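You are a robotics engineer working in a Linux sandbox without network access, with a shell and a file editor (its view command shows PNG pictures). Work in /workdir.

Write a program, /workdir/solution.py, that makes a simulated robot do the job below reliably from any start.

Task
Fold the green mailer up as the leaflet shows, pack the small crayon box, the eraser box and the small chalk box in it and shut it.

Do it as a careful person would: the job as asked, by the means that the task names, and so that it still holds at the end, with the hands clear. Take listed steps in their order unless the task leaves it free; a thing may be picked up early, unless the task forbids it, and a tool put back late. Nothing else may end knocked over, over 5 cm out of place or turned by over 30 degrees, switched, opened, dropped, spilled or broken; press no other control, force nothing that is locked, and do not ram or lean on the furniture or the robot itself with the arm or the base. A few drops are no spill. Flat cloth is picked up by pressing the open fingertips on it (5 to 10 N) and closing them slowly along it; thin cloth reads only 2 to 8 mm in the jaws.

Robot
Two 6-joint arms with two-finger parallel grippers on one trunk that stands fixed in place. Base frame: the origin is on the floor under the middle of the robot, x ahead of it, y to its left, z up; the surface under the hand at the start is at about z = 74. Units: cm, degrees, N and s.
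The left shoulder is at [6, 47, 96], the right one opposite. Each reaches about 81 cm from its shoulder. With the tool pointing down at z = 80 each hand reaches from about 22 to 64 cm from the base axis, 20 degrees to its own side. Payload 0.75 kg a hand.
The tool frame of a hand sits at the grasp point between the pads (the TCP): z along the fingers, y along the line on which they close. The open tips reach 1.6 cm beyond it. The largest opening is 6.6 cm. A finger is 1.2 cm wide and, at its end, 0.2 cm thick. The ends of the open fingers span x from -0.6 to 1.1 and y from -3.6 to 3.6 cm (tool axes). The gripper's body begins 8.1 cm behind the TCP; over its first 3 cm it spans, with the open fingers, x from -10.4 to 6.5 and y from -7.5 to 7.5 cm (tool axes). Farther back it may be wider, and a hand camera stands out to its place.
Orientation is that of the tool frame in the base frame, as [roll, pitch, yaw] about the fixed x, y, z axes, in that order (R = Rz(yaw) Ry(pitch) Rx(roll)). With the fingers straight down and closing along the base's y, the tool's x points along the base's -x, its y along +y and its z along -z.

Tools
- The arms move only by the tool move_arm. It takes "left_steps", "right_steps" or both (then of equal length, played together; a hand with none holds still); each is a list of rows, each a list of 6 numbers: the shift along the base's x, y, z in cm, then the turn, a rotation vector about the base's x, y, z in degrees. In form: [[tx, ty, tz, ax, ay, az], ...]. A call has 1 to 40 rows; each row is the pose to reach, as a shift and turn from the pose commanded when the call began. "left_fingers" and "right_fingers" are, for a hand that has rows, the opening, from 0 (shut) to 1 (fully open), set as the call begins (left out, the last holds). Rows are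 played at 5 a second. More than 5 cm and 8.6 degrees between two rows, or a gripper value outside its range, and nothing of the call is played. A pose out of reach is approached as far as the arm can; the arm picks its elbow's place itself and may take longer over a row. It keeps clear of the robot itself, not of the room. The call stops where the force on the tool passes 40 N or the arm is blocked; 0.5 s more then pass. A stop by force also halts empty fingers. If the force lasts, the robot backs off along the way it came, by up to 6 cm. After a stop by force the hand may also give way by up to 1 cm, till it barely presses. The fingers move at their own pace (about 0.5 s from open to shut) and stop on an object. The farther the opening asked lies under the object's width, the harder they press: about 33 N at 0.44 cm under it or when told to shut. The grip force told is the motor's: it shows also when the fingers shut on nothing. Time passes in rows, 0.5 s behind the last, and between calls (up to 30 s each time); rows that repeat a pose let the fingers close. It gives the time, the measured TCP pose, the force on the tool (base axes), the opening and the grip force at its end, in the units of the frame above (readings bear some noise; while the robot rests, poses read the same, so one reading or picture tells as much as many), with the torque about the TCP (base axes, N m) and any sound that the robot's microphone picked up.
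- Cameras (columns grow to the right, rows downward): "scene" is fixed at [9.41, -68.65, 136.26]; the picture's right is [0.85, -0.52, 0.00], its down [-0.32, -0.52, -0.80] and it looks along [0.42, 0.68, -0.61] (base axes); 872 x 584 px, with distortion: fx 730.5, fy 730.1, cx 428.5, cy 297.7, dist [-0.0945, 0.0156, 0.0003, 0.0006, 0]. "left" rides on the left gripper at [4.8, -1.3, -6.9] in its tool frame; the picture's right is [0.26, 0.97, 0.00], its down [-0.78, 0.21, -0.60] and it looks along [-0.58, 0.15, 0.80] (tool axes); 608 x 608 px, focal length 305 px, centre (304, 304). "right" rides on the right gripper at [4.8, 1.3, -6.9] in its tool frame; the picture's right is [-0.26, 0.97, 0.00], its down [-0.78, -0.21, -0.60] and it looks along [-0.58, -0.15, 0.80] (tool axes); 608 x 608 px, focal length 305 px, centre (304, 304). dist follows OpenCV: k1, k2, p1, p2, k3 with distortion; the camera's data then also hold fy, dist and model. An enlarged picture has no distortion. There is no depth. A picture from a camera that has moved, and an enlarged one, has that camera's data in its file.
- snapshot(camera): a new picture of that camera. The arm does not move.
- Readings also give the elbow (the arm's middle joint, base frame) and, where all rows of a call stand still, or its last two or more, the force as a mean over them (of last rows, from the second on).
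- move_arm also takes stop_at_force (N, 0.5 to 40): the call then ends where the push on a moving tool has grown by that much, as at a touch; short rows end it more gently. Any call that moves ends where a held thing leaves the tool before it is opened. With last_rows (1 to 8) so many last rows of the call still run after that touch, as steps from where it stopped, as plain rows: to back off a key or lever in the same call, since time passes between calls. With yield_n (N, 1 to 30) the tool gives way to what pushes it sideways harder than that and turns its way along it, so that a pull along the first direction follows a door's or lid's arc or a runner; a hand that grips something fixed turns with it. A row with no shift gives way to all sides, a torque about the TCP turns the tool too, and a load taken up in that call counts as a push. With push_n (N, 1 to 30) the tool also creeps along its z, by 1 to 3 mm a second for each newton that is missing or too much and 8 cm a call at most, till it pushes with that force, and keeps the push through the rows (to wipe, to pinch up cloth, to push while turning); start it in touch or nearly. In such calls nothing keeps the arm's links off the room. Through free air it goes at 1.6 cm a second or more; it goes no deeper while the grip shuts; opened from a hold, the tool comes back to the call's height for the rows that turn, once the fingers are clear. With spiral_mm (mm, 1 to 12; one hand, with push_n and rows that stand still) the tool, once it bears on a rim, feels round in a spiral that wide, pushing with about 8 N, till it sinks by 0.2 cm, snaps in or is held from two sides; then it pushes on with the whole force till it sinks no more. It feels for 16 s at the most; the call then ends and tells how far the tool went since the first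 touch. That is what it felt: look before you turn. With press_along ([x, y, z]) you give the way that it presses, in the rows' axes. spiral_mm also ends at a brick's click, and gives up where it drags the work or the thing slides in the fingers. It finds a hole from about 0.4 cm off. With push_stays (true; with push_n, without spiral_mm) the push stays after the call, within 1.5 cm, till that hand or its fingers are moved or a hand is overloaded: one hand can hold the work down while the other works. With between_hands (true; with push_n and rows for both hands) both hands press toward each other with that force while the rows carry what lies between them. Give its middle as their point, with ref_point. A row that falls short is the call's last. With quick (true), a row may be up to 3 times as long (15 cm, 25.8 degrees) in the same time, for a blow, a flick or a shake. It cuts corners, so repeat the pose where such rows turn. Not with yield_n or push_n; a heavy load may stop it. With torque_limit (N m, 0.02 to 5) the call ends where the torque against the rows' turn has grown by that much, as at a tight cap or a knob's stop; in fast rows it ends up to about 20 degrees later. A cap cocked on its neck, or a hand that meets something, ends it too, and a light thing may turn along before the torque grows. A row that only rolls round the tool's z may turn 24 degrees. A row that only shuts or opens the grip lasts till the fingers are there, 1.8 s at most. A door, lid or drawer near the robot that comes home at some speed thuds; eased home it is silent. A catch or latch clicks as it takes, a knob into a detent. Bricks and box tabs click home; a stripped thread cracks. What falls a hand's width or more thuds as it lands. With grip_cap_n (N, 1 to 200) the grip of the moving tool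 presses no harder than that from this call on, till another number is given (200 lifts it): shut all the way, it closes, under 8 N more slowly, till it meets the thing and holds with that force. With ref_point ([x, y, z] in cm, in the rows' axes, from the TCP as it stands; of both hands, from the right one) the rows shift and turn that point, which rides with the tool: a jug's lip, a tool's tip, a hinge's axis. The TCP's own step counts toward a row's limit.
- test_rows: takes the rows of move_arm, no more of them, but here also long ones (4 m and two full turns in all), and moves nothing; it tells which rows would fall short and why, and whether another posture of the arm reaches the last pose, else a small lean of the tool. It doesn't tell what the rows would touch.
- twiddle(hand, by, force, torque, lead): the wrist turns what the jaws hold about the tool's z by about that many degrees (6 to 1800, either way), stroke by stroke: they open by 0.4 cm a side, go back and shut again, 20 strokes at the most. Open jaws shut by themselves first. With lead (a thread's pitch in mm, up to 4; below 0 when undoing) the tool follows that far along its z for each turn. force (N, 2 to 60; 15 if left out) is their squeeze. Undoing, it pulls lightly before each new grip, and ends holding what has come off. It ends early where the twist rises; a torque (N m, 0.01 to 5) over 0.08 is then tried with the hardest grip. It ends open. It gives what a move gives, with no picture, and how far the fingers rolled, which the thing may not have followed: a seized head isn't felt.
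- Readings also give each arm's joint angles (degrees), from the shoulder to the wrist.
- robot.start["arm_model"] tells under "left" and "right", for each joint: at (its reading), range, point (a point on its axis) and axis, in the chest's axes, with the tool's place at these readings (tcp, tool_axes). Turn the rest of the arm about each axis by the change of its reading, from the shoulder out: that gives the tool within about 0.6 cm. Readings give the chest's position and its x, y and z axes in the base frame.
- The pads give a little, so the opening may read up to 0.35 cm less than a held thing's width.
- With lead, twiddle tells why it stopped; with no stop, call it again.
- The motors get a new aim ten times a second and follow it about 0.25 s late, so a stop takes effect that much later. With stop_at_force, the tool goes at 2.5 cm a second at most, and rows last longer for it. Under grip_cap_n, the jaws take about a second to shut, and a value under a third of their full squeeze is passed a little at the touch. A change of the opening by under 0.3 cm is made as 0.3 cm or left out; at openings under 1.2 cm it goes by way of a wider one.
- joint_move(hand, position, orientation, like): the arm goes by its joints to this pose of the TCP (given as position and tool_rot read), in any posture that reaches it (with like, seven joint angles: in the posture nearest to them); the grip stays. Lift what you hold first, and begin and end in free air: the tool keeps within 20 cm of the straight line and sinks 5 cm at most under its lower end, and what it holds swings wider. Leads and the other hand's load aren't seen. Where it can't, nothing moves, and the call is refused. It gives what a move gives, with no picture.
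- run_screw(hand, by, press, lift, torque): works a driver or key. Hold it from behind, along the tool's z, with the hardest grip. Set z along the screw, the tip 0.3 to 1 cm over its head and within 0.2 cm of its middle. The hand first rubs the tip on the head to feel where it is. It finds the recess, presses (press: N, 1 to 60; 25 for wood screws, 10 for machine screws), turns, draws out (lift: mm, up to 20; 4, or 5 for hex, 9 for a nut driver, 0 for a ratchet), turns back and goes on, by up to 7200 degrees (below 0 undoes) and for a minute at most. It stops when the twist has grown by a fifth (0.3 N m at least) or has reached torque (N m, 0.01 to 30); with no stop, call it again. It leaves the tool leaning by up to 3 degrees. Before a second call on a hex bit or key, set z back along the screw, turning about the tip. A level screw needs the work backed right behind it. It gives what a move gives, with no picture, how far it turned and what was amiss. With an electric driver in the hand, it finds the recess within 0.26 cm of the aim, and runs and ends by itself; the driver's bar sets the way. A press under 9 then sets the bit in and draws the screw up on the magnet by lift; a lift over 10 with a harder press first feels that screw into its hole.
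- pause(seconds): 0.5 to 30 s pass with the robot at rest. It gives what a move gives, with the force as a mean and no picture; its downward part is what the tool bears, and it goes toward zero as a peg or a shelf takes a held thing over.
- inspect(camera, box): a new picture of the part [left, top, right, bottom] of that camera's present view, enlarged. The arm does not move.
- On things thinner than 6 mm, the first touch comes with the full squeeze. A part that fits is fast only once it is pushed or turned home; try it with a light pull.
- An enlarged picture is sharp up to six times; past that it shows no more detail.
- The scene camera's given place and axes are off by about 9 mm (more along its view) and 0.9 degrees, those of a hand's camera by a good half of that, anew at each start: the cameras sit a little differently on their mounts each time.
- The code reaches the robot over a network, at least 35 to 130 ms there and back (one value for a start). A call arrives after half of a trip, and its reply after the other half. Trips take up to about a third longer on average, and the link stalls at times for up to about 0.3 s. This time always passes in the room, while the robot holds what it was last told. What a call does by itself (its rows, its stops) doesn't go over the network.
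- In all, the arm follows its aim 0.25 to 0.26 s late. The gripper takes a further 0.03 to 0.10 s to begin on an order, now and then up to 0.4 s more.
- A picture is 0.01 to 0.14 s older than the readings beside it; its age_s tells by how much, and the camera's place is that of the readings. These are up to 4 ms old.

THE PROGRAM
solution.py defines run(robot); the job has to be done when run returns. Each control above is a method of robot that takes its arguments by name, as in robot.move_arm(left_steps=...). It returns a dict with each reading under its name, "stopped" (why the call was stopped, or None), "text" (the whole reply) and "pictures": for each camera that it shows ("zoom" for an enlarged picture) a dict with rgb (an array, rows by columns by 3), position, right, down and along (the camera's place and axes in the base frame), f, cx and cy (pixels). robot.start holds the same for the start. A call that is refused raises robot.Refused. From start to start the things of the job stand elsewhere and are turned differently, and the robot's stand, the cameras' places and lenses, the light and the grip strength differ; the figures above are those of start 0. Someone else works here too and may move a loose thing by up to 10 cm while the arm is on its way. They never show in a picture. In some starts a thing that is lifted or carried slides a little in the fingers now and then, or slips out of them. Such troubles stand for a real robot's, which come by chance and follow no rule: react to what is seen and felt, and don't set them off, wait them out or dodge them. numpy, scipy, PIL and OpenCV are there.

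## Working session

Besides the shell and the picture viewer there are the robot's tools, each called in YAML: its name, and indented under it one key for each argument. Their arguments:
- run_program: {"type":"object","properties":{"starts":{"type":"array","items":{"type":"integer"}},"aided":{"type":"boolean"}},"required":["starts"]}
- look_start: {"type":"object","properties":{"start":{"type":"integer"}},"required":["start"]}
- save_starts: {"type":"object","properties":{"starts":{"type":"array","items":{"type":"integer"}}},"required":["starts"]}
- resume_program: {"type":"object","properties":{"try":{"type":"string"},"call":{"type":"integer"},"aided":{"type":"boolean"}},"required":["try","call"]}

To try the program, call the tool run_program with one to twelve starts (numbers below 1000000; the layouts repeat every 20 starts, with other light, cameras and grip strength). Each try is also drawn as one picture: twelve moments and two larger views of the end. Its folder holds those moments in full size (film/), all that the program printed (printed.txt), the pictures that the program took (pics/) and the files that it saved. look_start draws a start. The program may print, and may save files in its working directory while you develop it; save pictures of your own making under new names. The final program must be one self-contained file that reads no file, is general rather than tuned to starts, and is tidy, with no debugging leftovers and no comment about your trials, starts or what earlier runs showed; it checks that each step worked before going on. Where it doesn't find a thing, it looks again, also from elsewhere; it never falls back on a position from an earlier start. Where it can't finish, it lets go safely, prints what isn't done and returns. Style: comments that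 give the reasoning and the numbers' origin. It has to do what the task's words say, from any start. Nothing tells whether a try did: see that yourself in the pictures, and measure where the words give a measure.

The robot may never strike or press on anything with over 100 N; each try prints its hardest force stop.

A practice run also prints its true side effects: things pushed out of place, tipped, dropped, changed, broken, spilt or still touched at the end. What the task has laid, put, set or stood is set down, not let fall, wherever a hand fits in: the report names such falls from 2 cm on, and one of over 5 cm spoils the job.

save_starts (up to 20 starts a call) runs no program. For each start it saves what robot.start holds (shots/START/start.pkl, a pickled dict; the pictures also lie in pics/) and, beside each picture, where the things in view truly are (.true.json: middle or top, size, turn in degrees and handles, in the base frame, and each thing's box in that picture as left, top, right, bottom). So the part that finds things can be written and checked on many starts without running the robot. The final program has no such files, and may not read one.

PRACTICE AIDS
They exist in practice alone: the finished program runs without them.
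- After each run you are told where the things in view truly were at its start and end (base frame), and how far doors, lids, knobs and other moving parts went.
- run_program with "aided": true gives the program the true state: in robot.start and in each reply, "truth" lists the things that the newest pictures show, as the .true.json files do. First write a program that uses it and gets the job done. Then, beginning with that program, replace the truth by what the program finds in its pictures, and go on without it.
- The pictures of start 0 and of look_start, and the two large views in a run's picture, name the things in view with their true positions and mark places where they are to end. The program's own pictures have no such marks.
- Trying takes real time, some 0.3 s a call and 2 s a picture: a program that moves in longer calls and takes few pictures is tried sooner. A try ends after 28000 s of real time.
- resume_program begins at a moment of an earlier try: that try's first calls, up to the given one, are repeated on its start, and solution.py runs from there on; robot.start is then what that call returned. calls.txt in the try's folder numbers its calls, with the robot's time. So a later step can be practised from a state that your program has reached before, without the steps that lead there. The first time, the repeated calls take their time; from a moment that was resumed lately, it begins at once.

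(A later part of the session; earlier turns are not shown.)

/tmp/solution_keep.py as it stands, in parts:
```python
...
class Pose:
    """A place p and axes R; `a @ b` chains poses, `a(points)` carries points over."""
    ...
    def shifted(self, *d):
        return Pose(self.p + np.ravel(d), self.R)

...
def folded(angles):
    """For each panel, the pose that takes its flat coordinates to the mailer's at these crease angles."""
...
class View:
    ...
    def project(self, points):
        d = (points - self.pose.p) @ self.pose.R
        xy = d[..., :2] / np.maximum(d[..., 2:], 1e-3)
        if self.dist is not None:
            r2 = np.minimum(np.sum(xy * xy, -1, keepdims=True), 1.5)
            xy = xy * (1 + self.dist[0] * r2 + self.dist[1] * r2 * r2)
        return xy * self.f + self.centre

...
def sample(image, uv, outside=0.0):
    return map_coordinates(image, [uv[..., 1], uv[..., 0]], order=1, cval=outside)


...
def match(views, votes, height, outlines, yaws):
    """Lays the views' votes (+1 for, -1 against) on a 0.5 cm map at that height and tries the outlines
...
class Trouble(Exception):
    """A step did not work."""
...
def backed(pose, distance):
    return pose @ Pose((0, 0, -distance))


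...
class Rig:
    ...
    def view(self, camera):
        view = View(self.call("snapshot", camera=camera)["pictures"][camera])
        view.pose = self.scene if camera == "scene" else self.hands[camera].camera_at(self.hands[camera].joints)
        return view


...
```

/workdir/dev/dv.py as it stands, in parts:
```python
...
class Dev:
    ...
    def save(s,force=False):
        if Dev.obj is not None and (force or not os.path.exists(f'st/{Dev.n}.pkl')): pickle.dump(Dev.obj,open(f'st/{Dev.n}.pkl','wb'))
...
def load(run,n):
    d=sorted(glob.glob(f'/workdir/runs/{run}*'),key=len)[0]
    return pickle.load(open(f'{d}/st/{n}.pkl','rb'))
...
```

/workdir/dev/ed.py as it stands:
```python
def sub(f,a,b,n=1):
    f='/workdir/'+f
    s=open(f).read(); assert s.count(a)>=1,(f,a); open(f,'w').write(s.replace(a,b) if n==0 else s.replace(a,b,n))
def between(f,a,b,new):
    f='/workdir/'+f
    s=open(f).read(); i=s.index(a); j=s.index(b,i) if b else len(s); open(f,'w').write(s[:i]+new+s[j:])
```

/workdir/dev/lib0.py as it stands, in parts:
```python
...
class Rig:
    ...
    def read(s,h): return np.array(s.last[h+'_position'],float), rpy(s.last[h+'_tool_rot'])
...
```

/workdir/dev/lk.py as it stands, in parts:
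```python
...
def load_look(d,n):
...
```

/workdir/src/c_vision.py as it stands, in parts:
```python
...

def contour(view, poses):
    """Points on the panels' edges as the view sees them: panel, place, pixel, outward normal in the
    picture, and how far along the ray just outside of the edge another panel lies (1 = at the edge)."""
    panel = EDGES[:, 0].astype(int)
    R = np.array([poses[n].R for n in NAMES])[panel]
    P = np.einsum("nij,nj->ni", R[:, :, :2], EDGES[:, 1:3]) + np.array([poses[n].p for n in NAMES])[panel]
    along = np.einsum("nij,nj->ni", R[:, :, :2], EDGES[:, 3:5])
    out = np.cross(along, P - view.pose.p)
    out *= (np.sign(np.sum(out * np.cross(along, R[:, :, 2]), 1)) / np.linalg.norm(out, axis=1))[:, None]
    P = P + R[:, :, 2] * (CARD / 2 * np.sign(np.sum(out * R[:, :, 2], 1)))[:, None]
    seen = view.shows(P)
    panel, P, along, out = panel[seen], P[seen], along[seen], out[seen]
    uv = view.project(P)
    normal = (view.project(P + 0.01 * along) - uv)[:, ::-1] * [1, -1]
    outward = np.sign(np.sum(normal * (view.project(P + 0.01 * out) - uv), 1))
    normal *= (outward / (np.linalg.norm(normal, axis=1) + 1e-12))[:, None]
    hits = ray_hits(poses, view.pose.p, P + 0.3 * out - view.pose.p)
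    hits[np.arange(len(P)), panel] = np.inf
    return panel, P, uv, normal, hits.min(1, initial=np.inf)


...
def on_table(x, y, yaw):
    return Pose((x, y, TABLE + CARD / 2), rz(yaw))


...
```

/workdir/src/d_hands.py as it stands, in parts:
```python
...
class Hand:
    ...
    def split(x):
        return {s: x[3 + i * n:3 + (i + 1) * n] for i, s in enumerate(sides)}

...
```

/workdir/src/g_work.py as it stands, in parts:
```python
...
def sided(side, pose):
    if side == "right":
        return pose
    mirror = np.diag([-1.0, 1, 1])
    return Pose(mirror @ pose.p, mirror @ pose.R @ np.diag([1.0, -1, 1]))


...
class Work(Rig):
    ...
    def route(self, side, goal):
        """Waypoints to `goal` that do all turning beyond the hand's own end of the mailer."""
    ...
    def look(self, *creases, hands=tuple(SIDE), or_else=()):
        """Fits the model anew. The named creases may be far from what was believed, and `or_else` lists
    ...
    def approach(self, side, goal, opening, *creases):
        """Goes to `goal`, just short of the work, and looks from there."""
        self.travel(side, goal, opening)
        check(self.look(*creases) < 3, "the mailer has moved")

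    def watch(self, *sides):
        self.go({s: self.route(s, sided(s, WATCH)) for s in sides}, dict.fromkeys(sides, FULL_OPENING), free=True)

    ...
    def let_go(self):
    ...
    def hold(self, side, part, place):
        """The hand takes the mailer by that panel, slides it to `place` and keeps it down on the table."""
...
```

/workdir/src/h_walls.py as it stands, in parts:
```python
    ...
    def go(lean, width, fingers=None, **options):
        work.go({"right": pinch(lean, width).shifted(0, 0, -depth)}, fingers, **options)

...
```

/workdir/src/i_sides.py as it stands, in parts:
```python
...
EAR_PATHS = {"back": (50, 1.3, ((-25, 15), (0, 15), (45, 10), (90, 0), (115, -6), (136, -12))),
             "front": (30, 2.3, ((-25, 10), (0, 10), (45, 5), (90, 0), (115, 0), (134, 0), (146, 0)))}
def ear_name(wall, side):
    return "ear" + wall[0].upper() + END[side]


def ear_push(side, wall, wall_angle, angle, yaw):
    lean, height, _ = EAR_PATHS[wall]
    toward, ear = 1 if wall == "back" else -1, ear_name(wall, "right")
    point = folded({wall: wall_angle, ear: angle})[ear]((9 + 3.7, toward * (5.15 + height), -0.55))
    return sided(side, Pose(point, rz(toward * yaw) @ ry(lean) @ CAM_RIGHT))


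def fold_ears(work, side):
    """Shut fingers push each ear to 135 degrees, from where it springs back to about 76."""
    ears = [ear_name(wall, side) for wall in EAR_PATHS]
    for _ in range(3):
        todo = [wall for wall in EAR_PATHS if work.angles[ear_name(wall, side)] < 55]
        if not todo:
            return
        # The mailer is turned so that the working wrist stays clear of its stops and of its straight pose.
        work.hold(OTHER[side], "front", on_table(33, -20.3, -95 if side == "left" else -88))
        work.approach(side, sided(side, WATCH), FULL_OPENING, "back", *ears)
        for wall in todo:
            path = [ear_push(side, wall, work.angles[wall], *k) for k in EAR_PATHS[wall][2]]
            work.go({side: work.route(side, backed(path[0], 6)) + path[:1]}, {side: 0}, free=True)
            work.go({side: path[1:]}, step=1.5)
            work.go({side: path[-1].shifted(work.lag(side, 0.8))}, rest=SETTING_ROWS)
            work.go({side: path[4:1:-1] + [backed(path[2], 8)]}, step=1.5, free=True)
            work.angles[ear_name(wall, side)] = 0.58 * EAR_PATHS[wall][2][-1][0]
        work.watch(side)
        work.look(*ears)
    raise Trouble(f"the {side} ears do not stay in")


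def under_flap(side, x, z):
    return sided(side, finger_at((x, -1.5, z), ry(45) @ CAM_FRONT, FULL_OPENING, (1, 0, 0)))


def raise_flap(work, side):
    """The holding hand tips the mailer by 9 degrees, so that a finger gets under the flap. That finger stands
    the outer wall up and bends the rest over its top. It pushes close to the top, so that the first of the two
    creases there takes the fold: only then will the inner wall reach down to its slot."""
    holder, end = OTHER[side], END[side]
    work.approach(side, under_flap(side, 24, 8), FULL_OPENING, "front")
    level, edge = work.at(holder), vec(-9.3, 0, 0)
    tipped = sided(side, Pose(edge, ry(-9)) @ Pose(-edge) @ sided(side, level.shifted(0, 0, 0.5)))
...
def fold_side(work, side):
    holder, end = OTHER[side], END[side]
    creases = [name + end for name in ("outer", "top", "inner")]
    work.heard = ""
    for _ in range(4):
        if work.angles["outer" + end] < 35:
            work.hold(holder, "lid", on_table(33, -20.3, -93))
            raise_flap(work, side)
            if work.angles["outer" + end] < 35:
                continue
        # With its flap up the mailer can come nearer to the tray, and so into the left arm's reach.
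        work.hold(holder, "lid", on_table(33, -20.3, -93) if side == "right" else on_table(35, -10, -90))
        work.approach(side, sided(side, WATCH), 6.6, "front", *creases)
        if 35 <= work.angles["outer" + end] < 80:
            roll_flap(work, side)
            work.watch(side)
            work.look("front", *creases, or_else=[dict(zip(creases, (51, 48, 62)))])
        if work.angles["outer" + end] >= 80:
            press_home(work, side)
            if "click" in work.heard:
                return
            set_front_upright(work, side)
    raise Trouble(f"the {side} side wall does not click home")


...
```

```bash
cd /workdir; cat > /tmp/t.py <<'E'
import re,glob,collections
rows=[]
for f in sorted(glob.glob('/workdir/runs/*/log.txt')):
    run=int(f.split('/')[3][:3])
    if run<68: continue
    for l in open(f):
        m=re.match(r'\[(\d+)\] LOOK (\w+):(\d+) (\d) (\d+) ([\d.]+)',l)
        if m: rows.append((float(m[6]),int(m[5]),m[2],int(m[4]),f.split('/')[3],int(m[1]),l[l.index('moved'):].strip()[:150]))
print(len(rows))
for r in sorted(rows)[:45]: print(r)
print()
for r in sorted(rows,key=lambda r:r[1])[:14]: print(r)
E
python3 /tmp/t.py
```

```text
2395
(0.36, 89, 'recover', 1, '104_start211', 331, "moved [-2.4 -0.4] 3 off [0.62 2.54] -1.0 {'lid': (-6, 0), 'tuck': (13, 0), 'earFL': (5, 86), 'earBL': (84, 76), 'outerL': (-34, 0), 'topL': (-16, 0), ")
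(0.42, 156, 'recover', 1, '090_start94', 365, "moved [-0.6 -0.5] 0 off [0.03 0.77] 0.4 {'front': (98, 90), 'back': (91, 91), 'lid': (0, 2), 'tuck': (-3, -1), 'topR': (81, 94), 'innerR': (94, 86)}")
(0.42, 196, 'raise_flap', 2, '104_start211', 292, "moved [-0.3  0. ] -1 off [-0.15  0.19] -0.7 {'topR': (49, 54), 'innerR': (4, 2)}")
(0.46, 268, 'fold_side', 2, '104_start211', 328, "moved [0.1 0.1] -1 off [0.45 0.26] -1.7 {'back': (91, 84), 'lid': (-2, 7), 'earFL': (5, 86), 'earBL': (85, 76), 'outerL': (12, 1), 'topL': (-16, 0), '")
(0.47, 303, 'fold_side', 2, '104_start211', 346, "moved [0.2 0.4] -1 off [0.69 0.39] -1.7 {'back': (91, 82), 'lid': (-1, 8), 'earFL': (11, 86), 'topR': (67, 53), 'innerR': (16, 1)}")
(0.48, 104, 'recover', 1, '104_start211', 295, "moved [-0.4 -0.2] 3 off [ 0.1  -0.05] -1.7 {'lid': (-1, 1), 'tuck': (2, 0), 'outerL': (-24, 0)}")
(0.48, 257, 'fold_side', 2, '104_start211', 310, "moved [0.2 0.1] -1 off [0.2  0.21] -1.8 {'lid': (-1, 6), 'earFL': (14, 86), 'topR': (49, 54), 'innerR': (5, 1)}")
(0.52, 316, 'fold_side', 2, '104_start211', 364, "moved [-0.   0.4] -1 off [1.03 0.33] -1.1 {'back': (92, 80), 'lid': (-2, 10), 'earFL': (7, 86), 'topL': (-16, 0), 'topR': (53, 53), 'innerR': (3, 1)}")
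(0.53, 284, 'raise_flap', 2, '104_start209', 536, "moved [-0.7  0.6] -1 off [0.65 0.61] -0.1 {'topL': (45, 55), 'innerL': (16, 0), 'earBR': (79, 90), 'topR': (73, 94), 'innerR': (104, 86)}")
(0.53, 331, 'raise_flap', 2, '104_start209', 349, "moved [-0.3  0.7] -0 off [0.97 0.34] 0.5 {'topR': (84, 94), 'innerR': (93, 85)}")
(0.55, 162, 'recover', 1, '068_start13', 454, "moved [-0.4  0.8] 0 off [0.31 0.67] 0.4 {'lid': (4, 1), 'tuck': (-11, -1), 'topL': (39, 66), 'innerL': (61, 18), 'earBR': (79, 89), 'topR': (68, 93)}")
(0.55, 274, 'raise_flap', 2, '104_start209', 648, "moved [-0.5  0.5] -1 off [0.55 0.47] 0.2 {'topL': (44, 56), 'innerL': (17, 0), 'earBR': (80, 89), 'topR': (70, 93), 'innerR': (109, 86)}")
(0.56, 105, 'recover', 1, '104_start211', 313, "moved [-0.1 -0.3] 3 off [0.25 0.08] -1.1 {'lid': (-2, 1), 'tuck': (2, 0), 'earFL': (13, 86), 'outerL': (-15, 0), 'topL': (-21, 0)}")
(0.56, 111, 'recover', 1, '068_start13', 422, "moved [-0.2  0. ] 1 off [ 0.49 -0.09] 0.6 {'lid': (-7, 1), 'tuck': (2, -1), 'topL': (24, -35), 'innerL': (3, 62), 'earFR': (78, 89), 'earBR': (80, 89)")
(0.56, 303, 'raise_flap', 2, '104_start209', 373, "moved [-0.9  0.7] 0 off [0.95 1.14] 0.3 {'innerL': (10, 0), 'outerR': (82, 90), 'topR': (80, 94), 'innerR': (94, 85)}")
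(0.56, 347, 'raise_flap', 2, '104_start209', 560, "moved [-0.6  0.7] -0 off [1.03 0.43] 0.6 {'innerL': (12, 0), 'earBR': (79, 89), 'topR': (71, 94), 'innerR': (105, 86)}")
(0.57, 292, 'raise_flap', 2, '104_start209', 523, "moved [-0.6  0.5] -1 off [0.55 0.59] 0.3 {'topL': (46, 55), 'innerL': (17, 0), 'earBR': (79, 89), 'topR': (73, 94), 'innerR': (104, 86)}")
(0.57, 320, 'raise_flap', 2, '104_start209', 361, "moved [-0.8  0.6] -0 off [0.84 0.94] 0.4 {'topL': (56, 48), 'topR': (81, 94), 'innerR': (94, 85)}")
(0.57, 356, 'raise_flap', 2, '104_start209', 548, "moved [-0.4  0.8] -0 off [0.98 0.41] -0.2 {'innerL': (14, 0), 'earBR': (79, 89), 'topR': (72, 94), 'innerR': (104, 86)}")
(0.58, 253, 'fold_tuck', 2, '102_start85', 558, "moved [-0.2 -2.3] -1 off [ 0.6  -1.65] -0.2 {'tuck': (2, 18), 'earFL': (77, 89), 'earBL': (79, 89), 'topL': (71, 94), 'innerL': (96, 86), 'topR': (75,")
(0.58, 308, 'fold_side', 2, '068_start13', 362, "moved [-1.6 -0.2] -1 off [ 0.6  -0.81] -0.1 {'topL': (-13, -56), 'innerL': (-15, 69), 'earFR': (81, 89), 'topR': (80, 94), 'innerR': (94, 86)}")
(0.58, 316, 'raise_flap', 2, '104_start209', 660, "moved [-0.8  0.8] -0 off [0.96 0.54] -0.4 {'earBR': (80, 89), 'topR': (71, 93), 'innerR': (109, 86)}")
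(0.58, 356, 'raise_flap', 2, '104_start209', 598, "moved [-0.6  0.8] -0 off [1.03 0.5 ] 0.0 {'topL': (47, 55), 'innerL': (11, 0), 'earBR': (78, 89), 'topR': (73, 94), 'innerR': (107, 86)}")
(0.58, 376, 'raise_flap', 2, '104_start209', 497, "moved [-0.4  0.4] -0 off [0.66 0.31] -0.3 {'topL': (45, 55), 'innerL': (15, 0), 'earBR': (78, 89), 'topR': (72, 94), 'innerR': (101, 86)}")
(0.58, 399, 'raise_flap', 2, '104_start209', 684, "moved [-0.6  0.8] -0 off [0.98 0.44] 0.2 {'topL': (41, 58), 'innerL': (12, 0), 'earBR': (80, 89), 'topR': (72, 93), 'innerR': (110, 86)}")
(0.59, 108, 'recover', 1, '104_start211', 349, "moved [ 0.1 -0.4] 2 off [0.18 0.26] -0.8 {'lid': (-2, 0), 'tuck': (2, 0), 'outerL': (-31, 0)}")
(0.59, 405, 'raise_flap', 2, '104_start209', 411, "moved [-0.6  0.7] -0 off [0.82 0.67] 0.2 {'innerL': (8, 0), 'earFR': (82, 89), 'earBR': (78, 89), 'topR': (72, 94), 'innerR': (97, 85)}")
(0.6, 315, 'fold_wing', 2, '074_start36', 406, "moved [-0.  -0.9] -0 off [ 0.22 -0.18] 0.0 {'wingL': (4, 0), 'topR': (80, 94), 'innerR': (94, 86)}")
(0.6, 321, 'fold_side', 2, '074_start28', 306, "moved [ 0.2 -0.4] -0 off [-0.02 -0.09] 0.4 {'innerL': (5, 2), 'topR': (85, 94), 'innerR': (93, 85)}")
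(0.6, 349, 'raise_flap', 2, '104_start209', 622, "moved [-0.4  0.8] -0 off [1.   0.35] 0.1 {'topL': (46, 56), 'innerL': (17, 0), 'earBR': (78, 89), 'topR': (73, 93), 'innerR': (108, 86)}")
(0.6, 354, 'raise_flap', 2, '068_start9', 357, "moved [-0.2  0.1] -0 off [0.3  0.31] 0.7 {'topR': (86, 93)}")
(0.6, 354, 'raise_flap', 2, '104_start209', 610, "moved [-0.6  0.7] -0 off [0.93 0.41] 0.2 {'topL': (48, 56), 'innerL': (11, 0), 'earBR': (78, 89), 'topR': (72, 93), 'innerR': (107, 86)}")
(0.61, 357, 'raise_flap', 2, '104_start209', 298, "moved [ 0.3 -0.2] 0 off [0.35 0.07] 0.4 {'earFL': (80, 64), 'earBL': (78, 31)}")
(0.62, 343, 'pack', 2, '090_start94', 329, "moved [-0.  -0.3] -0 off [0.32 0.06] 0.1 {'topR': (81, 94), 'innerR': (94, 85)}")
(0.62, 355, 'fold_side', 2, '068_start13', 265, "moved [-0.1 -0.3] -1 off [0.44 0.03] 0.1 {'topR': (40, 46), 'innerR': (7, 2)}")
(0.62, 355, 'raise_flap', 2, '104_start209', 435, "moved [-0.6  0.1] 0 off [0.31 0.68] 0.5 {'earFR': (82, 89), 'earBR': (78, 89), 'topR': (75, 94), 'innerR': (98, 85)}")
(0.62, 363, 'fold_ears', 2, '104_start209', 257, "moved [ 0.  -0.2] -1 off [0.23 0.23] -0.0 {'back': (86, 77), 'earFL': (83, 64)}")
(0.62, 381, 'fold_side', 2, '068_start13', 358, "moved [1.7 0.3] 1 off [ 0.86 -2.34] 1.8 {'topL': (3, -56), 'innerL': (-1, 69), 'earFR': (81, 89), 'topR': (80, 94), 'innerR': (94, 86)}")
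(0.62, 400, 'hold', 3, '086_start58', 401, "moved [-0.2  0.3] -0 off [-0.14  0.31] -0.0 {'earFL': (82, 89), 'topR': (77, 94)}")
(0.63, 152, 'recover', 1, '068_start13', 365, "moved [-0.8  0.2] -2 off [ 0.73 -1.46] 0.0 {'topL': (2, -56), 'innerL': (-1, 69), 'earFR': (81, 89), 'topR': (80, 94), 'innerR': (94, 86)}")
(0.63, 393, 'hold', 3, '104_start218', 393, "moved [-0.2  0.3] 0 off [-0.19  0.33] 0.3 {'earFL': (82, 89), 'topR': (78, 94)}")
(0.63, 396, 'raise_flap', 2, '104_start209', 423, "moved [-0.9  0.1] 0 off [0.37 0.83] 0.6 {'earFR': (82, 89), 'earBR': (78, 89), 'topR': (74, 94), 'innerR': (98, 85)}")
(0.63, 460, 'hold', 3, '090_start94', 413, "moved [-0.4 -0.3] 2 off [0.2  0.44] 2.2 {'front': (97, 90), 'earFL': (82, 89), 'topL': (73, 94), 'innerL': (96, 85), 'topR': (73, 94)}")
(0.63, 472, 'hold', 3, '104_start211', 321, "moved [-0.1  0.2] -1 off [-0.11  0.22] -1.3 {'earBL': (85, 76), 'outerL': (12, 0), 'topL': (-16, 0)}")
(0.64, 326, 'pack', 2, '090_start94', 379, "moved [0.2 0. ] -0 off [ 0.27 -0.03] -0.1 {'topR': (73, 94), 'innerR': (96, 86)}")

(0.36, 89, 'recover', 1, '104_start211', 331, "moved [-2.4 -0.4] 3 off [0.62 2.54] -1.0 {'lid': (-6, 0), 'tuck': (13, 0), 'earFL': (5, 86), 'earBL': (84, 76), 'outerL': (-34, 0), 'topL': (-16, 0), ")
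(0.48, 104, 'recover', 1, '104_start211', 295, "moved [-0.4 -0.2] 3 off [ 0.1  -0.05] -1.7 {'lid': (-1, 1), 'tuck': (2, 0), 'outerL': (-24, 0)}")
(0.56, 105, 'recover', 1, '104_start211', 313, "moved [-0.1 -0.3] 3 off [0.25 0.08] -1.1 {'lid': (-2, 1), 'tuck': (2, 0), 'earFL': (13, 86), 'outerL': (-15, 0), 'topL': (-21, 0)}")
(0.59, 108, 'recover', 1, '104_start211', 349, "moved [ 0.1 -0.4] 2 off [0.18 0.26] -0.8 {'lid': (-2, 0), 'tuck': (2, 0), 'outerL': (-31, 0)}")
(0.65, 110, 'recover', 1, '068_start1', 307, "moved [1.4 0.3] 5 off [ 1.94 -1.48] 4.2 {'front': (86, 85), 'back': (81, 85), 'lid': (-2, 4), 'wingL': (-7, 1), 'outerR': (39, 70), 'topR': (48, -1), ")
(0.56, 111, 'recover', 1, '068_start13', 422, "moved [-0.2  0. ] 1 off [ 0.49 -0.09] 0.6 {'lid': (-7, 1), 'tuck': (2, -1), 'topL': (24, -35), 'innerL': (3, 62), 'earFR': (78, 89), 'earBR': (80, 89)")
(0.99, 132, 'recover', 1, '068_start12', 383, "moved [-0.2 -0.2] 4 off [ 0.35 -0.45] -0.6 {'front': (84, 82), 'lid': (4, 1), 'tuck': (-18, 0), 'wingL': (-7, 0), 'earBR': (88, 78), 'topR': (43, 31),")
(0.94, 134, 'recover', 1, '074_start34', 350, "moved [ 0. -0.] -0 off [ 0.26 -0.05] -0.2 {'front': (88, 90), 'back': (87, 90), 'lid': (5, 1), 'tuck': (1, 0), 'topR': (79, 94), 'innerR': (95, 85)}")
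(0.96, 137, 'recover', 1, '068_start12', 360, "moved [-0.7  0. ] 4 off [ 0.24 -0.27] -1.0 {'front': (86, 82), 'lid': (4, 1), 'tuck': (1, 0), 'earFR': (90, 82), 'earBR': (90, 78), 'topR': (44, 32), ")
(0.99, 138, 'recover', 1, '068_start12', 406, "moved [-0.4  0.2] 4 off [ 0.19 -0.46] -0.3 {'front': (83, 82), 'lid': (2, 1), 'tuck': (1, 0), 'earBR': (85, 78), 'topR': (40, 31), 'innerR': (57, 68)}")
(0.92, 143, 'recover', 1, '068_start9', 292, "moved [-0.5  0.1] 4 off [0.42 0.14] 0.3 {'front': (91, 84), 'lid': (0, 1), 'tuck': (4, 0), 'earBR': (90, 80), 'topR': (49, 37), 'innerR': (52, 64)}")
(0.63, 152, 'recover', 1, '068_start13', 365, "moved [-0.8  0.2] -2 off [ 0.73 -1.46] 0.0 {'topL': (2, -56), 'innerL': (-1, 69), 'earFR': (81, 89), 'topR': (80, 94), 'innerR': (94, 86)}")
(0.42, 156, 'recover', 1, '090_start94', 365, "moved [-0.6 -0.5] 0 off [0.03 0.77] 0.4 {'front': (98, 90), 'back': (91, 91), 'lid': (0, 2), 'tuck': (-3, -1), 'topR': (81, 94), 'innerR': (94, 86)}")
(0.55, 162, 'recover', 1, '068_start13', 454, "moved [-0.4  0.8] 0 off [0.31 0.67] 0.4 {'lid': (4, 1), 'tuck': (-11, -1), 'topL': (39, 66), 'innerL': (61, 18), 'earBR': (79, 89), 'topR': (68, 93)}")
```

```bash
cd /workdir; cat > dev/t_ears.py <<'E'
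from lk import *
from multiprocessing import Pool
def ear_profile(view,box,angles,name,grid):
    s=-1 if name[-1]=='L' else 1; t=-1 if name[3]=='F' else 1
    x=np.linspace(10.2,13.4,17); pts=np.c_[s*x,t*np.interp(x,(9,11.27,13.73),(10.66,10.52,9.08)),0*x]
    out=[]
    for a in grid:
        uv=view.project((box@folded({**angles,name:a})[name])(pts))
        n=np.gradient(uv,axis=0)[:,::-1]*(1,-1); n/=np.linalg.norm(n,axis=1)[:,None]
        g=sample(view.green,uv[:,None]+np.arange(-12,13)[None,:,None]*n[:,None])
        ridge=np.clip(np.minimum(g[:,:-12],g[:,12:]),None,0.25)-g[:,6:-6]
        out.append(np.clip(ridge,0,0.3).mean(0)[2:-2].max())
    return np.array(out)
def job(f):
    d=os.path.dirname(os.path.dirname(f)); n=int(os.path.basename(f)[:-4])
    L=pickle.load(open(f,'rb'))
    ears=[c for c in L['creases'] if c.startswith('ear')]
    if len(ears)!=2: return []
    try: L,views=load_look(d,n)
    except Exception as e: return []
    pose,angles=L['fit']
    fit=Fit(views,pose,angles,(0.6,0.6,0.01,0.01,0.01,2),(0.1,0.2),dict.fromkeys(angles,2),reaches=(4,3))
    v=views[-1]; res=[]
    for e in ears:
        grid=np.arange(0,111,3); p=ear_profile(v,fit.pose,fit.angles,e,grid)
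        res.append((os.path.basename(d),n,e,L['truth'][1].get(e),round(L['angles'][e]),int(grid[p.argmax()]),round(p.max(),3),round(p[grid>=55].max(),3)))
    return res
if __name__=='__main__':
    fs=sorted(f for f in glob.glob('/workdir/runs/*/looks/*.pkl'))
    with Pool(os.cpu_count()) as P: R=[r for x in P.map(job,fs,8) for r in x]
    pickle.dump(R,open('/tmp/ears.pkl','wb'))
    K=[r for r in R if r[3] is not None]
    good=[r for r in K if r[3]>=58]; bad=[r for r in K if r[3]<58]
    print(len(R),len(good),len(bad))
    print('folded: score pct',np.percentile([r[7] for r in good],[0,2,10,50,100]),'angle err',np.percentile([r[5]-r[3] for r in good],[0,2,10,50,90,98,100]))
    for r in sorted(good,key=lambda r:r[7])[:12]: print(r)
    print('flat: score pct',np.percentile([r[7] for r in bad],[0,50,90,98,100]))
    for r in sorted(bad,key=lambda r:-r[7])[:12]: print(r)
    U=[r for r in R if r[3] is None]; print('unknown',len(U),[(r[4],r[5],r[7]) for r in U if r[4]>50][:60])
E
nproc; time dev/py dev/t_ears.py
```

```text
2
python3.13: can't open file '/tmp/dev/t_ears.py': [Errno 2] No such file or directory
real	0m0.016s
user	0m0.011s
sys	0m0.004s
```

```bash
cd /workdir; cat dev/py; time dev/py /workdir/dev/t_ears.py
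```

```text
#!/bin/bash
cd /tmp; PYTHONPATH=$PYTHONPATH:/workdir/dev python3 "$@"
372 93 64
folded: score pct [0.03 0.22 0.26 0.29 0.3 ] angle err [-77.7   -3.74  -3.08  -0.5    2.28   3.93   4.6 ]
('067_start9', 263, 'earFL', 77.7, 76, 0, np.float32(0.034), np.float32(0.031))
('074_start38', 244, 'earFR', 84.7, 85, 87, np.float32(0.215), np.float32(0.215))
('078_start50', 200, 'earFR', 90.2, 85, 90, np.float32(0.222), np.float32(0.222))
('061_start10', 243, 'earFR', 79.4, 76, 84, np.float32(0.237), np.float32(0.237))
('090_start130', 248, 'earFR', 90.8, 85, 90, np.float32(0.246), np.float32(0.246))
('104_start211', 268, 'earFR', 86.7, 85, 87, np.float32(0.249), np.float32(0.249))
('104_start216', 231, 'earFR', 85.3, 85, 84, np.float32(0.253), np.float32(0.253))
('068_start3', 204, 'earFL', 75.1, 76, 75, np.float32(0.261), np.float32(0.261))
('086_start56', 235, 'earFR', 84.3, 85, 81, np.float32(0.264), np.float32(0.264))
('090_start123', 283, 'earFR', 89.7, 85, 90, np.float32(0.264), np.float32(0.264))
('086_start58', 194, 'earFL', 86.6, 85, 87, np.float32(0.266), np.float32(0.266))
('074_start30', 195, 'earFL', 85.8, 85, 84, np.float32(0.268), np.float32(0.268))
flat: score pct [0. 0. 0. 0. 0.]
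('061_start10', 232, 'earFR', -1.0, 1, 0, np.float32(0.169), np.float32(0.0))
('067_start9', 278, 'earFR', -1.0, 0, 0, np.float32(0.0), np.float32(0.0))
('068_start1', 209, 'earFR', -1.0, 0, 0, np.float32(0.186), np.float32(0.0))
('068_start11', 227, 'earFR', -1.0, 0, 0, np.float32(0.198), np.float32(0.0))
('068_start12', 256, 'earFL', -1.1, -2, 0, np.float32(0.122), np.float32(0.0))
('068_start12', 282, 'earFR', -1.0, 0, 0, np.float32(0.191), np.float32(0.0))
('068_start13', 231, 'earFR', -2.7, -2, 0, np.float32(0.01), np.float32(0.0))
('068_start3', 219, 'earFR', -1.0, 0, 0, np.float32(0.166), np.float32(0.0))
('068_start7', 163, 'earFL', -1.1, -2, 0, np.float32(0.118), np.float32(0.0))
('068_start7', 189, 'earFR', -1.0, 0, 0, np.float32(0.207), np.float32(0.0))
('068_start9', 232, 'earFR', -1.0, 0, 0, np.float32(0.003), np.float32(0.0))
('072_start1', 209, 'earFR', -1.0, 1, 0, np.float32(0.205), np.float32(0.0))
unknown 215 [(76, 66, np.float32(0.009)), (76, 63, np.float32(0.013)), (76, 84, np.float32(0.012)), (76, 63, np.float32(0.014)), (76, 78, np.float32(0.289)), (76, 78, np.float32(0.3)), (76, 78, np.float32(0.254)), (76, 75, np.float32(0.3)), (76, 78, np.float32(0.235)), (76, 75, np.float32(0.296)), (76, 78, np.float32(0.285)), (76, 78, np.float32(0.3)), (76, 75, np.float32(0.089)), (76, 75, np.float32(0.3)), (76, 78, np.float32(0.275)), (76, 72, np.float32(0.3)), (76, 75, np.float32(0.295)), (76, 75, np.float32(0.3)), (79, 75, np.float32(0.3)), (79, 75, np.float32(0.266)), (79, 78, np.float32(0.3)), (79, 75, np.float32(0.251)), (79, 75, np.float32(0.3)), (79, 75, np.float32(0.275)), (79, 78, np.float32(0.295)), (79, 75, np.float32(0.257)), (79, 75, np.float32(0.3)), (79, 75, np.float32(0.28)), (79, 78, np.float32(0.3)), (79, 75, np.float32(0.282)), (79, 75, np.float32(0.3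)), (79, 78, np.float32(0.206)), (79, 78, np.float32(0.3)), (79, 78, np.float32(0.22)), (79, 75, np.float32(0.3)), (79, 75, np.float32(0.258)), (79, 75, np.float32(0.3)), (79, 78, np.float32(0.253)), (79, 75, np.float32(0.3)), (79, 78, np.float32(0.222)), (79, 75, np.float32(0.299)), (79, 75, np.float32(0.283)), (79, 72, np.float32(0.3)), (79, 75, np.float32(0.291)), (79, 75, np.float32(0.286)), (79, 75, np.float32(0.266)), (79, 75, np.float32(0.3)), (79, 75, np.float32(0.237)), (79, 75, np.float32(0.3)), (79, 78, np.float32(0.248)), (79, 75, np.float32(0.3)), (79, 72, np.float32(0.269)), (79, 78, np.float32(0.299)), (79, 75, np.float32(0.277)), (79, 75, np.float32(0.3)), (79, 75, np.float32(0.278)), (79, 75, np.float32(0.3)), (79, 78, np.float32(0.286)), (79, 75, np.float32(0.3)), (79, 78, np.float32(0.285))]
real	0m21.935s
user	0m38.841s
sys	0m1.638s
```

```bash
cd /workdir; cat > /tmp/t.py <<'E'
import pickle
R=pickle.load(open('/tmp/ears.pkl','rb'))
for r in sorted([r for r in R if r[4]>50],key=lambda r:r[7])[:24]: print(r)
print()
for r in sorted([r for r in R if r[4]<=50],key=lambda r:-r[7])[:5]: print(r)
E
dev/py /tmp/t.py; cat src/h_walls.py | sed -n 150,221p
```

```text
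('104_start210', 219, 'earFR', 1.4, 85, 3, np.float32(0.095), np.float32(0.0))
('061_start10', 217, 'earBL', None, 76, 66, np.float32(0.009), np.float32(0.009))
('067_start9', 263, 'earBL', None, 76, 84, np.float32(0.012), np.float32(0.012))
('061_start10', 243, 'earBR', None, 76, 63, np.float32(0.013), np.float32(0.013))
('067_start9', 289, 'earBR', None, 76, 63, np.float32(0.014), np.float32(0.014))
('067_start9', 263, 'earFL', 77.7, 76, 0, np.float32(0.034), np.float32(0.031))
('104_start209', 257, 'earBL', None, 79, 39, np.float32(0.156), np.float32(0.079))
('068_start3', 204, 'earBL', None, 76, 75, np.float32(0.089), np.float32(0.089))
('074_start30', 195, 'earBL', None, 79, 78, np.float32(0.206), np.float32(0.206))
('074_start38', 244, 'earFR', 84.7, 85, 87, np.float32(0.215), np.float32(0.215))
('074_start34', 214, 'earBL', None, 79, 78, np.float32(0.22), np.float32(0.22))
('074_start38', 218, 'earBL', None, 79, 78, np.float32(0.222), np.float32(0.222))
('078_start50', 200, 'earFR', 90.2, 85, 90, np.float32(0.222), np.float32(0.222))
('068_start12', 267, 'earBL', None, 76, 78, np.float32(0.235), np.float32(0.235))
('061_start10', 243, 'earFR', 79.4, 76, 84, np.float32(0.237), np.float32(0.237))
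('086_start58', 194, 'earBL', None, 79, 75, np.float32(0.237), np.float32(0.237))
('090_start130', 248, 'earFR', 90.8, 85, 90, np.float32(0.246), np.float32(0.246))
('086_start59', 266, 'earBL', None, 79, 78, np.float32(0.248), np.float32(0.248))
('104_start211', 268, 'earFR', 86.7, 85, 87, np.float32(0.249), np.float32(0.249))
('104_start202', 193, 'earBL', None, 79, 75, np.float32(0.25), np.float32(0.25))
('074_start22', 204, 'earBL', None, 79, 75, np.float32(0.251), np.float32(0.251))
('074_start36', 205, 'earBL', None, 79, 78, np.float32(0.253), np.float32(0.253))
('104_start216', 231, 'earFR', 85.3, 85, 84, np.float32(0.253), np.float32(0.253))
('068_start11', 212, 'earBL', None, 76, 78, np.float32(0.254), np.float32(0.254))

('061_start10', 206, 'earBL', None, 2, 0, np.float32(0.061), np.float32(0.014))
('061_start10', 232, 'earBR', None, 6, 3, np.float32(0.105), np.float32(0.014))
('067_start9', 252, 'earBL', None, 1, 0, np.float32(0.189), np.float32(0.013))
('067_start9', 278, 'earBR', None, 5, 0, np.float32(0.168), np.float32(0.012))
('067_start9', 252, 'earFL', None, -2, 81, np.float32(0.009), np.float32(0.009))
            return work.watch("right")
        angle = work.angles["front"]
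        if not near(work.at("right"), front_fork(angle).shifted(0, 0, 5), 4, 20):
            work.approach("right", front_fork(angle).shifted(0, 0, 5), 4.5, "front")
        work.go({"right": [front_fork(angle).shifted(0, 0, z) for z in (4, 0)]}, {"right": 4.5}, step=2, free=True)
        work.shut_on_card("right", front_fork(max(angle, 85)))
        # At 147 degrees the ears' lower edges meet the side walls, and the rail nearly meets the blank.
        work.go({"right": [front_fork(a) for a in (105, 125, 147)]}, rest=SETTING_ROWS)
        work.go({"right": [front_fork(a) for a in (125, 105, 92)]})
        work.open_and_leave("right", 3.0, 5)
        work.angles["front"] = 87
        work.look("front")
    check(work.angles["front"] > 80, "the front wall does not stay up")


def ear_pinch(lean, opening):
    return finger_at((8.5, 7.6, CARD / 2), ry(2.5 - lean) @ CAM_FRONT, opening, (-1, 0, 0))


def ear_fork(back, ear, camera_below):
    """Grip on the right back ear. No single grip lets the wrist roll all the way, so there are two."""
    slant, x, radius, roll = (25, 11.2, 2.8, 1) if camera_below else (47, 11.3, 3.0, -1)
    R = attitude((-cos(slant), -sin(slant), 0), (roll * sin(slant), -roll * cos(slant), 0))
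    return folded({"back": back, "earBR": ear})["earBR"] @ Pose((x, 5.15 + radius, 0), R)


def approach_ear(work, goal, opening, *creases):
    """The right wrist can only follow the ear while the mailer lies within 6 degrees of TURNED."""
    if not near(work.box, TURNED, 2.5, 6):
        work.hold("right", "front", TURNED)
        work.let_go()
    work.approach("right", goal, opening, *creases)


def raise_back(work):
    """The back wall has no free edge, so it is raised by its right ear."""
    if work.angles["back"] < 40:
        for _ in range(6):
            if work.angles["earBR"] > 17 and near(work.box, TURNED, 3, 9):
                break
            approach_ear(work, ear_pinch(5, 5.8).shifted(0, 0, 8), 5.8, "earBR")
            if work.angles["earBR"] <= 17:
                pinch_up(work, "earBR", ear_pinch, 5.8, 5.3, (0, 16, 24, 32, 48))
        check(work.angles["earBR"] > 17, "the back ear does not come up")
        back = max(work.angles["back"], 0)
        # The fingers come at 55 degrees to keep the rail off the table; the lower one passes under the ear's edge.
        pose = ear_fork(back, 55 - back / 2, True)
        under = pose.shifted(-0.8 * folded({"back": back, "earBR": 55 - back / 2})["earBR"].R[:, 2])
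        beyond = under.shifted(1.3, 0, 0.1)
        work.go({"right": work.swing("right", work.at("right"), backed(beyond, 6))}, {"right": 3.6}, free=True)
        work.go({"right": [beyond, under]}, step=1.5, free=True)
        work.shut_on_card("right", pose)
        path = [ear_fork(a, e, True) for a, e in ((15, 45), (30, 35), (50, 20), (70, 5), (90, 0), (105, -10)) if a > back]
        work.go({"right": path}, rest=SETTING_ROWS)
        work.go({"right": [ear_fork(a, 0, True) for a in (85, 68)]})
        work.open_and_leave("right", 3.0, 6)
        work.angles.update(back=57, earBR=0)
    for _ in range(3):
        if work.angles["back"] > 72:
            return
        approach_ear(work, backed(ear_fork(max(work.angles["back"], 50), 0, False), 6), 3.5, "back", "earBR")
        check(work.angles["back"] > 40, "the back wall does not come up")
        pose = ear_fork(max(work.angles["back"], 50), work.angles["earBR"], False)
        work.go({"right": pose}, step=2, free=True)
        work.shut_on_card("right", pose)
        work.go({"right": [ear_fork(a, e, False) for a, e in ((90, 0), (120, -10), (142, -22))]}, rest=SETTING_ROWS)
        work.go({"right": [ear_fork(a, e, False) for a, e in ((120, -10), (100, 0), (88, 0))]})
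        work.open_and_leave("right", 3.0, 6)
        work.angles.update(back=82, earBR=-4)
        work.watch("right")
        work.look("back")
    check(work.angles["back"] > 72, "the back wall does not stay up")
```

```bash
cd /workdir; cat > /tmp/t.py <<'E'
from lk import *
ims=[]
for r,n in (('068_start3',204),('074_start30',195),('074_start38',244),('067_start9',263),('061_start10',217),('104_start209',257)):
    L,views=load_look(f'/workdir/runs/{r}',n); v=views[-1]
    s=-1 if L['creases'][-1][-1]=='L' else 1
    c=v.project(L['fit'][0]((9*s,0,3))); M=np.array([[2,0,240-2*c[0]],[0,2,240-2*c[1]]])
    ims.append(cv2.warpAffine(v.rgb,M,(480,480),flags=cv2.INTER_CUBIC))
Image.fromarray(np.vstack([np.hstack(ims[:3]),np.hstack(ims[3:])])).save('/workdir/pics/m.png')
E
dev/py /tmp/t.py
```

```text
(no output)
```

View /workdir/pics/m.png

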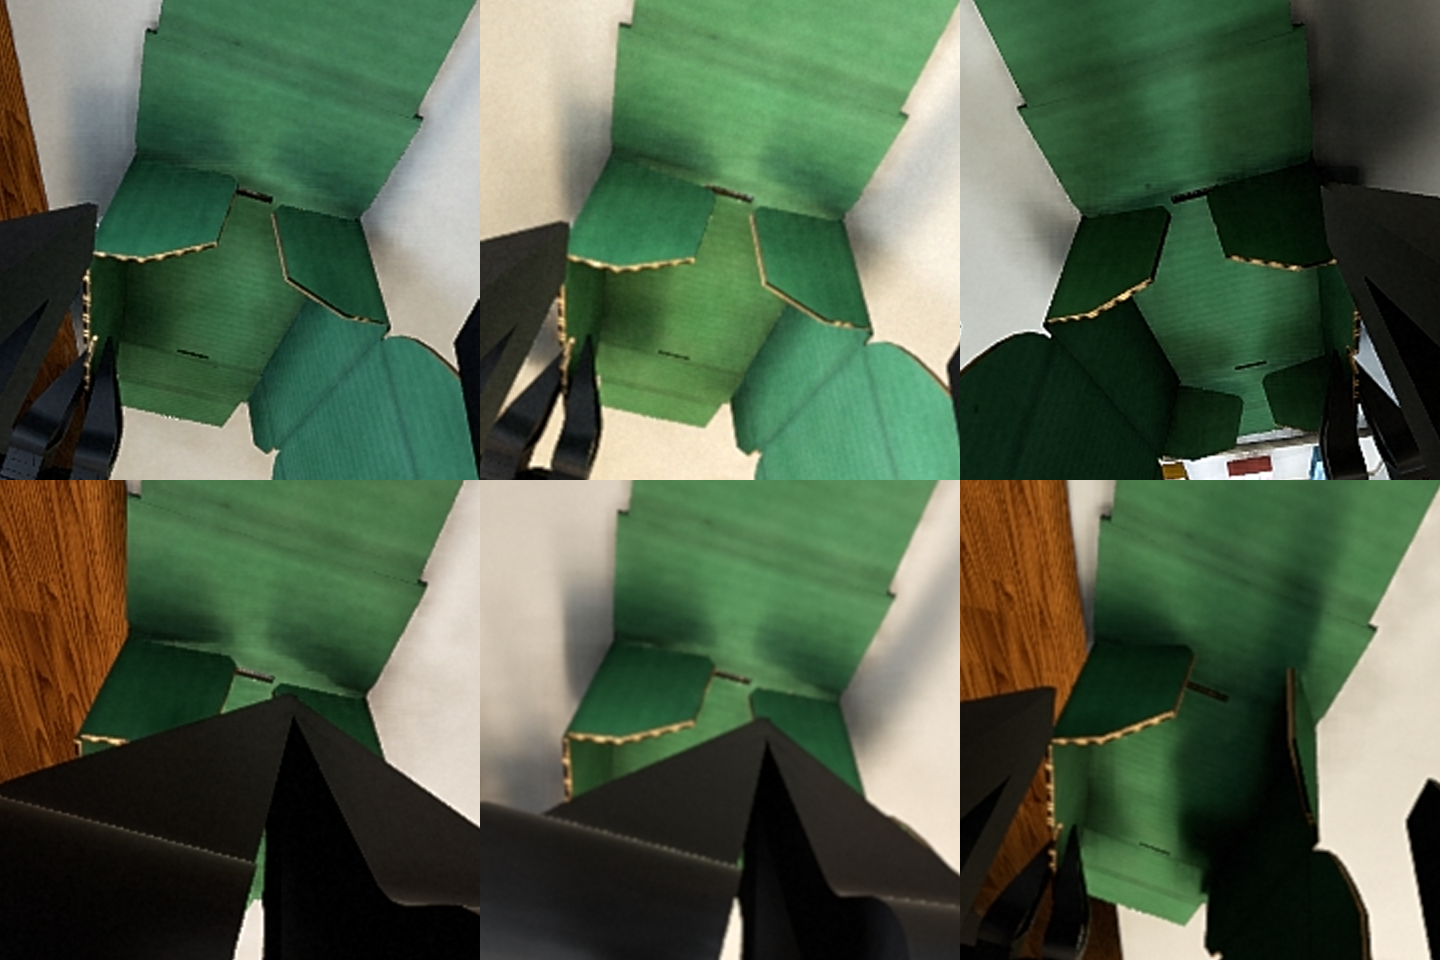

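```bash
cd /workdir; cat > /tmp/e.py <<'E'
from ed import *
s=open('/workdir/src/i_sides.py').read()
a=s.index('def ear_push'); b=s.index('def under_flap')
s=s[:a]+'''def ear_push(side, wall, wall_angle, angle, yaw):
    """The fingertips keep 2.1 cm up, or they could catch the edge of the flat side flap, over which they pass."""
    lean, height, _ = EAR_PATHS[wall]
    toward, ear = 1 if wall == "back" else -1, ear_name(wall, "right")
    x, y, z = folded({wall: wall_angle, ear: angle})[ear]((9 + 3.7, toward * (5.15 + height), -0.55))
    return sided(side, Pose((x, y, max(z, 2.1)), rz(toward * yaw) @ ry(lean) @ CAM_RIGHT))


def ears_out(work, side):
    """The walls whose ear is not folded in. Ears hardly show in the outline, but from WATCH their cut top
    edges are brown lines on green. An ear under 60 degrees would stand in the side wall's way like a strut."""
    view, x, angles = work.view(side), np.linspace(10.2, 13.4, 17), np.arange(0, 111, 3)
    for wall in EAR_PATHS:
        ear = ear_name(wall, side)
        y = np.interp(x, (9.0, 11.27, 13.73), (10.66, 10.52, 9.08)) * (1 if wall == "back" else -1)
        edge = np.c_[-SIDE[side] * x, y, 0 * x]
        lines = [line_on_green(view, (work.box @ folded({**work.angles, ear: a})[ear])(edge)) for a in angles]
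        work.angles[ear] = float(angles[np.argmax(lines)]) if max(lines) > 0.08 else 0.0
        log("ear", ear, work.angles[ear], max(lines))
    return [wall for wall in EAR_PATHS if work.angles[ear_name(wall, side)] < 60]


def fold_ears(work, side):
    """Shut fingers push each ear to 135 degrees, from where it springs back to about 76."""
    for _ in range(3):
        # The mailer is turned so that the working wrist stays clear of its stops and of its straight pose.
        work.hold(OTHER[side], "front", on_table(33, -20.3, -95 if side == "left" else -88))
        work.approach(side, sided(side, WATCH), FULL_OPENING, "back")
        for wall in ears_out(work, side):
            path = [ear_push(side, wall, work.angles[wall], *k) for k in EAR_PATHS[wall][2]]
            work.go({side: work.route(side, backed(path[0], 6)) + path[:1]}, {side: 0}, free=True)
            work.go({side: path[1:]}, step=1.5)
            caught = np.linalg.norm(work.lag(side, 3)) > 2
            work.go({side: path[-1].shifted(work.lag(side, 0.8))}, rest=0 if caught else SETTING_ROWS)
            work.go({side: path[4:1:-1] + [backed(path[2], 8)]}, step=1.5, free=True)
            if caught:
                break
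            work.angles[ear_name(wall, side)] = 0.58 * EAR_PATHS[wall][2][-1][0]
        work.watch(side)
        work.look()
        if not ears_out(work, side):
            return
        # The mailer may have slid or tilted in the holding fingers, so they take it anew.
        work.let_go()
    raise Trouble(f"the {side} ears do not stay in")


'''+s[b:]
open('/workdir/src/i_sides.py','w').write(s)
sub('src/i_sides.py','''            if work.angles["outer" + end] < 35:
                continue
''','''            if work.angles["outer" + end] < 35:
                fold_ears(work, side)
                continue
''')
sub('src/c_vision.py','''def contour(view, poses):''','''def line_on_green(view, points):
    """By how much (0 to 0.3) a thin line within 4 px of these points is less green than what lies on both its sides."""
    uv = view.project(points)
    normal = np.gradient(uv, axis=0)[:, ::-1] * [1, -1]
    normal /= np.linalg.norm(normal, axis=1)[:, None] + 1e-12
    green = np.minimum(sample(view.green, uv[:, None] + np.arange(-10, 11)[None, :, None] * normal[:, None]), 0.35)
    return np.clip(np.minimum(green[:, :-12], green[:, 12:]) - green[:, 6:-6], 0, 0.3).mean(0).max()


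def contour(view, poses):''')
E
dev/py /tmp/e.py
cat > /tmp/t.py <<'E'
from lk import *
from multiprocessing import Pool
import i_sides
def job(f):
    d=os.path.dirname(os.path.dirname(f)); n=int(os.path.basename(f)[:-4])
    if int(os.path.basename(d)[:3])<68: return []
    L=pickle.load(open(f,'rb'))
    ears=[c for c in L['creases'] if c.startswith('ear')]
    if len(ears)!=2: return []
    L,views=load_look(d,n)
    pose,angles=L['fit']; side=views[-1].camera
    class W: box=on_table(*pose.p[:2],pose.yaw); view=staticmethod(lambda s:views[-1])
    W.angles=dict(angles); res=[]
    builtins.log=lambda _,e,a,s: res.append((os.path.basename(d),n,e,L['truth'][1].get(e),round(L['angles'][e]),a,round(float(s),3)))
    ears_out(W,side)
    return res
if __name__=='__main__':
    with Pool(2) as P: R=[r for x in P.map(job,sorted(glob.glob('/workdir/runs/*/looks/*.pkl')),8) for r in x]
    A=[r for r in R if r[4]>50]; print(len(A)); 
    for r in sorted(A,key=lambda r:r[6])[:8]: print(r)
    for r in sorted(A,key=lambda r:r[5])[:5]: print(r)
    B=[r for r in R if r[4]<=50]; print(len(B))
    for r in sorted(B,key=lambda r:-r[5])[:6]: print(r)
E
dev/py /tmp/t.py
```

```text
178
('104_start210', 219, 'earFR', 1.4, 85, 3.0, 0.095)
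('068_start3', 204, 'earBL', None, 76, 75.0, 0.11)
('104_start209', 257, 'earBL', None, 79, 39.0, 0.176)
('074_start38', 244, 'earFR', 84.7, 85, 87.0, 0.231)
('086_start58', 194, 'earBL', None, 79, 75.0, 0.255)
('074_start38', 218, 'earBL', None, 79, 78.0, 0.257)
('074_start34', 214, 'earBL', None, 79, 78.0, 0.26)
('074_start30', 195, 'earBL', None, 79, 78.0, 0.261)
('104_start210', 219, 'earFR', 1.4, 85, 3.0, 0.095)
('104_start209', 257, 'earBL', None, 79, 39.0, 0.176)
('104_start210', 219, 'earBR', 63.2, 79, 57.0, 0.3)
('104_start209', 257, 'earFL', 64.2, 85, 63.0, 0.3)
('068_start1', 194, 'earBL', None, 76, 72.0, 0.3)
178
('068_start1', 209, 'earBR', None, 5, 3.0, 0.119)
('068_start11', 227, 'earBR', None, 4, 3.0, 0.146)
('068_start12', 282, 'earBR', None, 5, 3.0, 0.128)
('068_start13', 231, 'earBR', None, 4, 3.0, 0.156)
('068_start3', 219, 'earBR', None, 2, 3.0, 0.123)
('068_start7', 189, 'earBR', None, 6, 3.0, 0.115)
```

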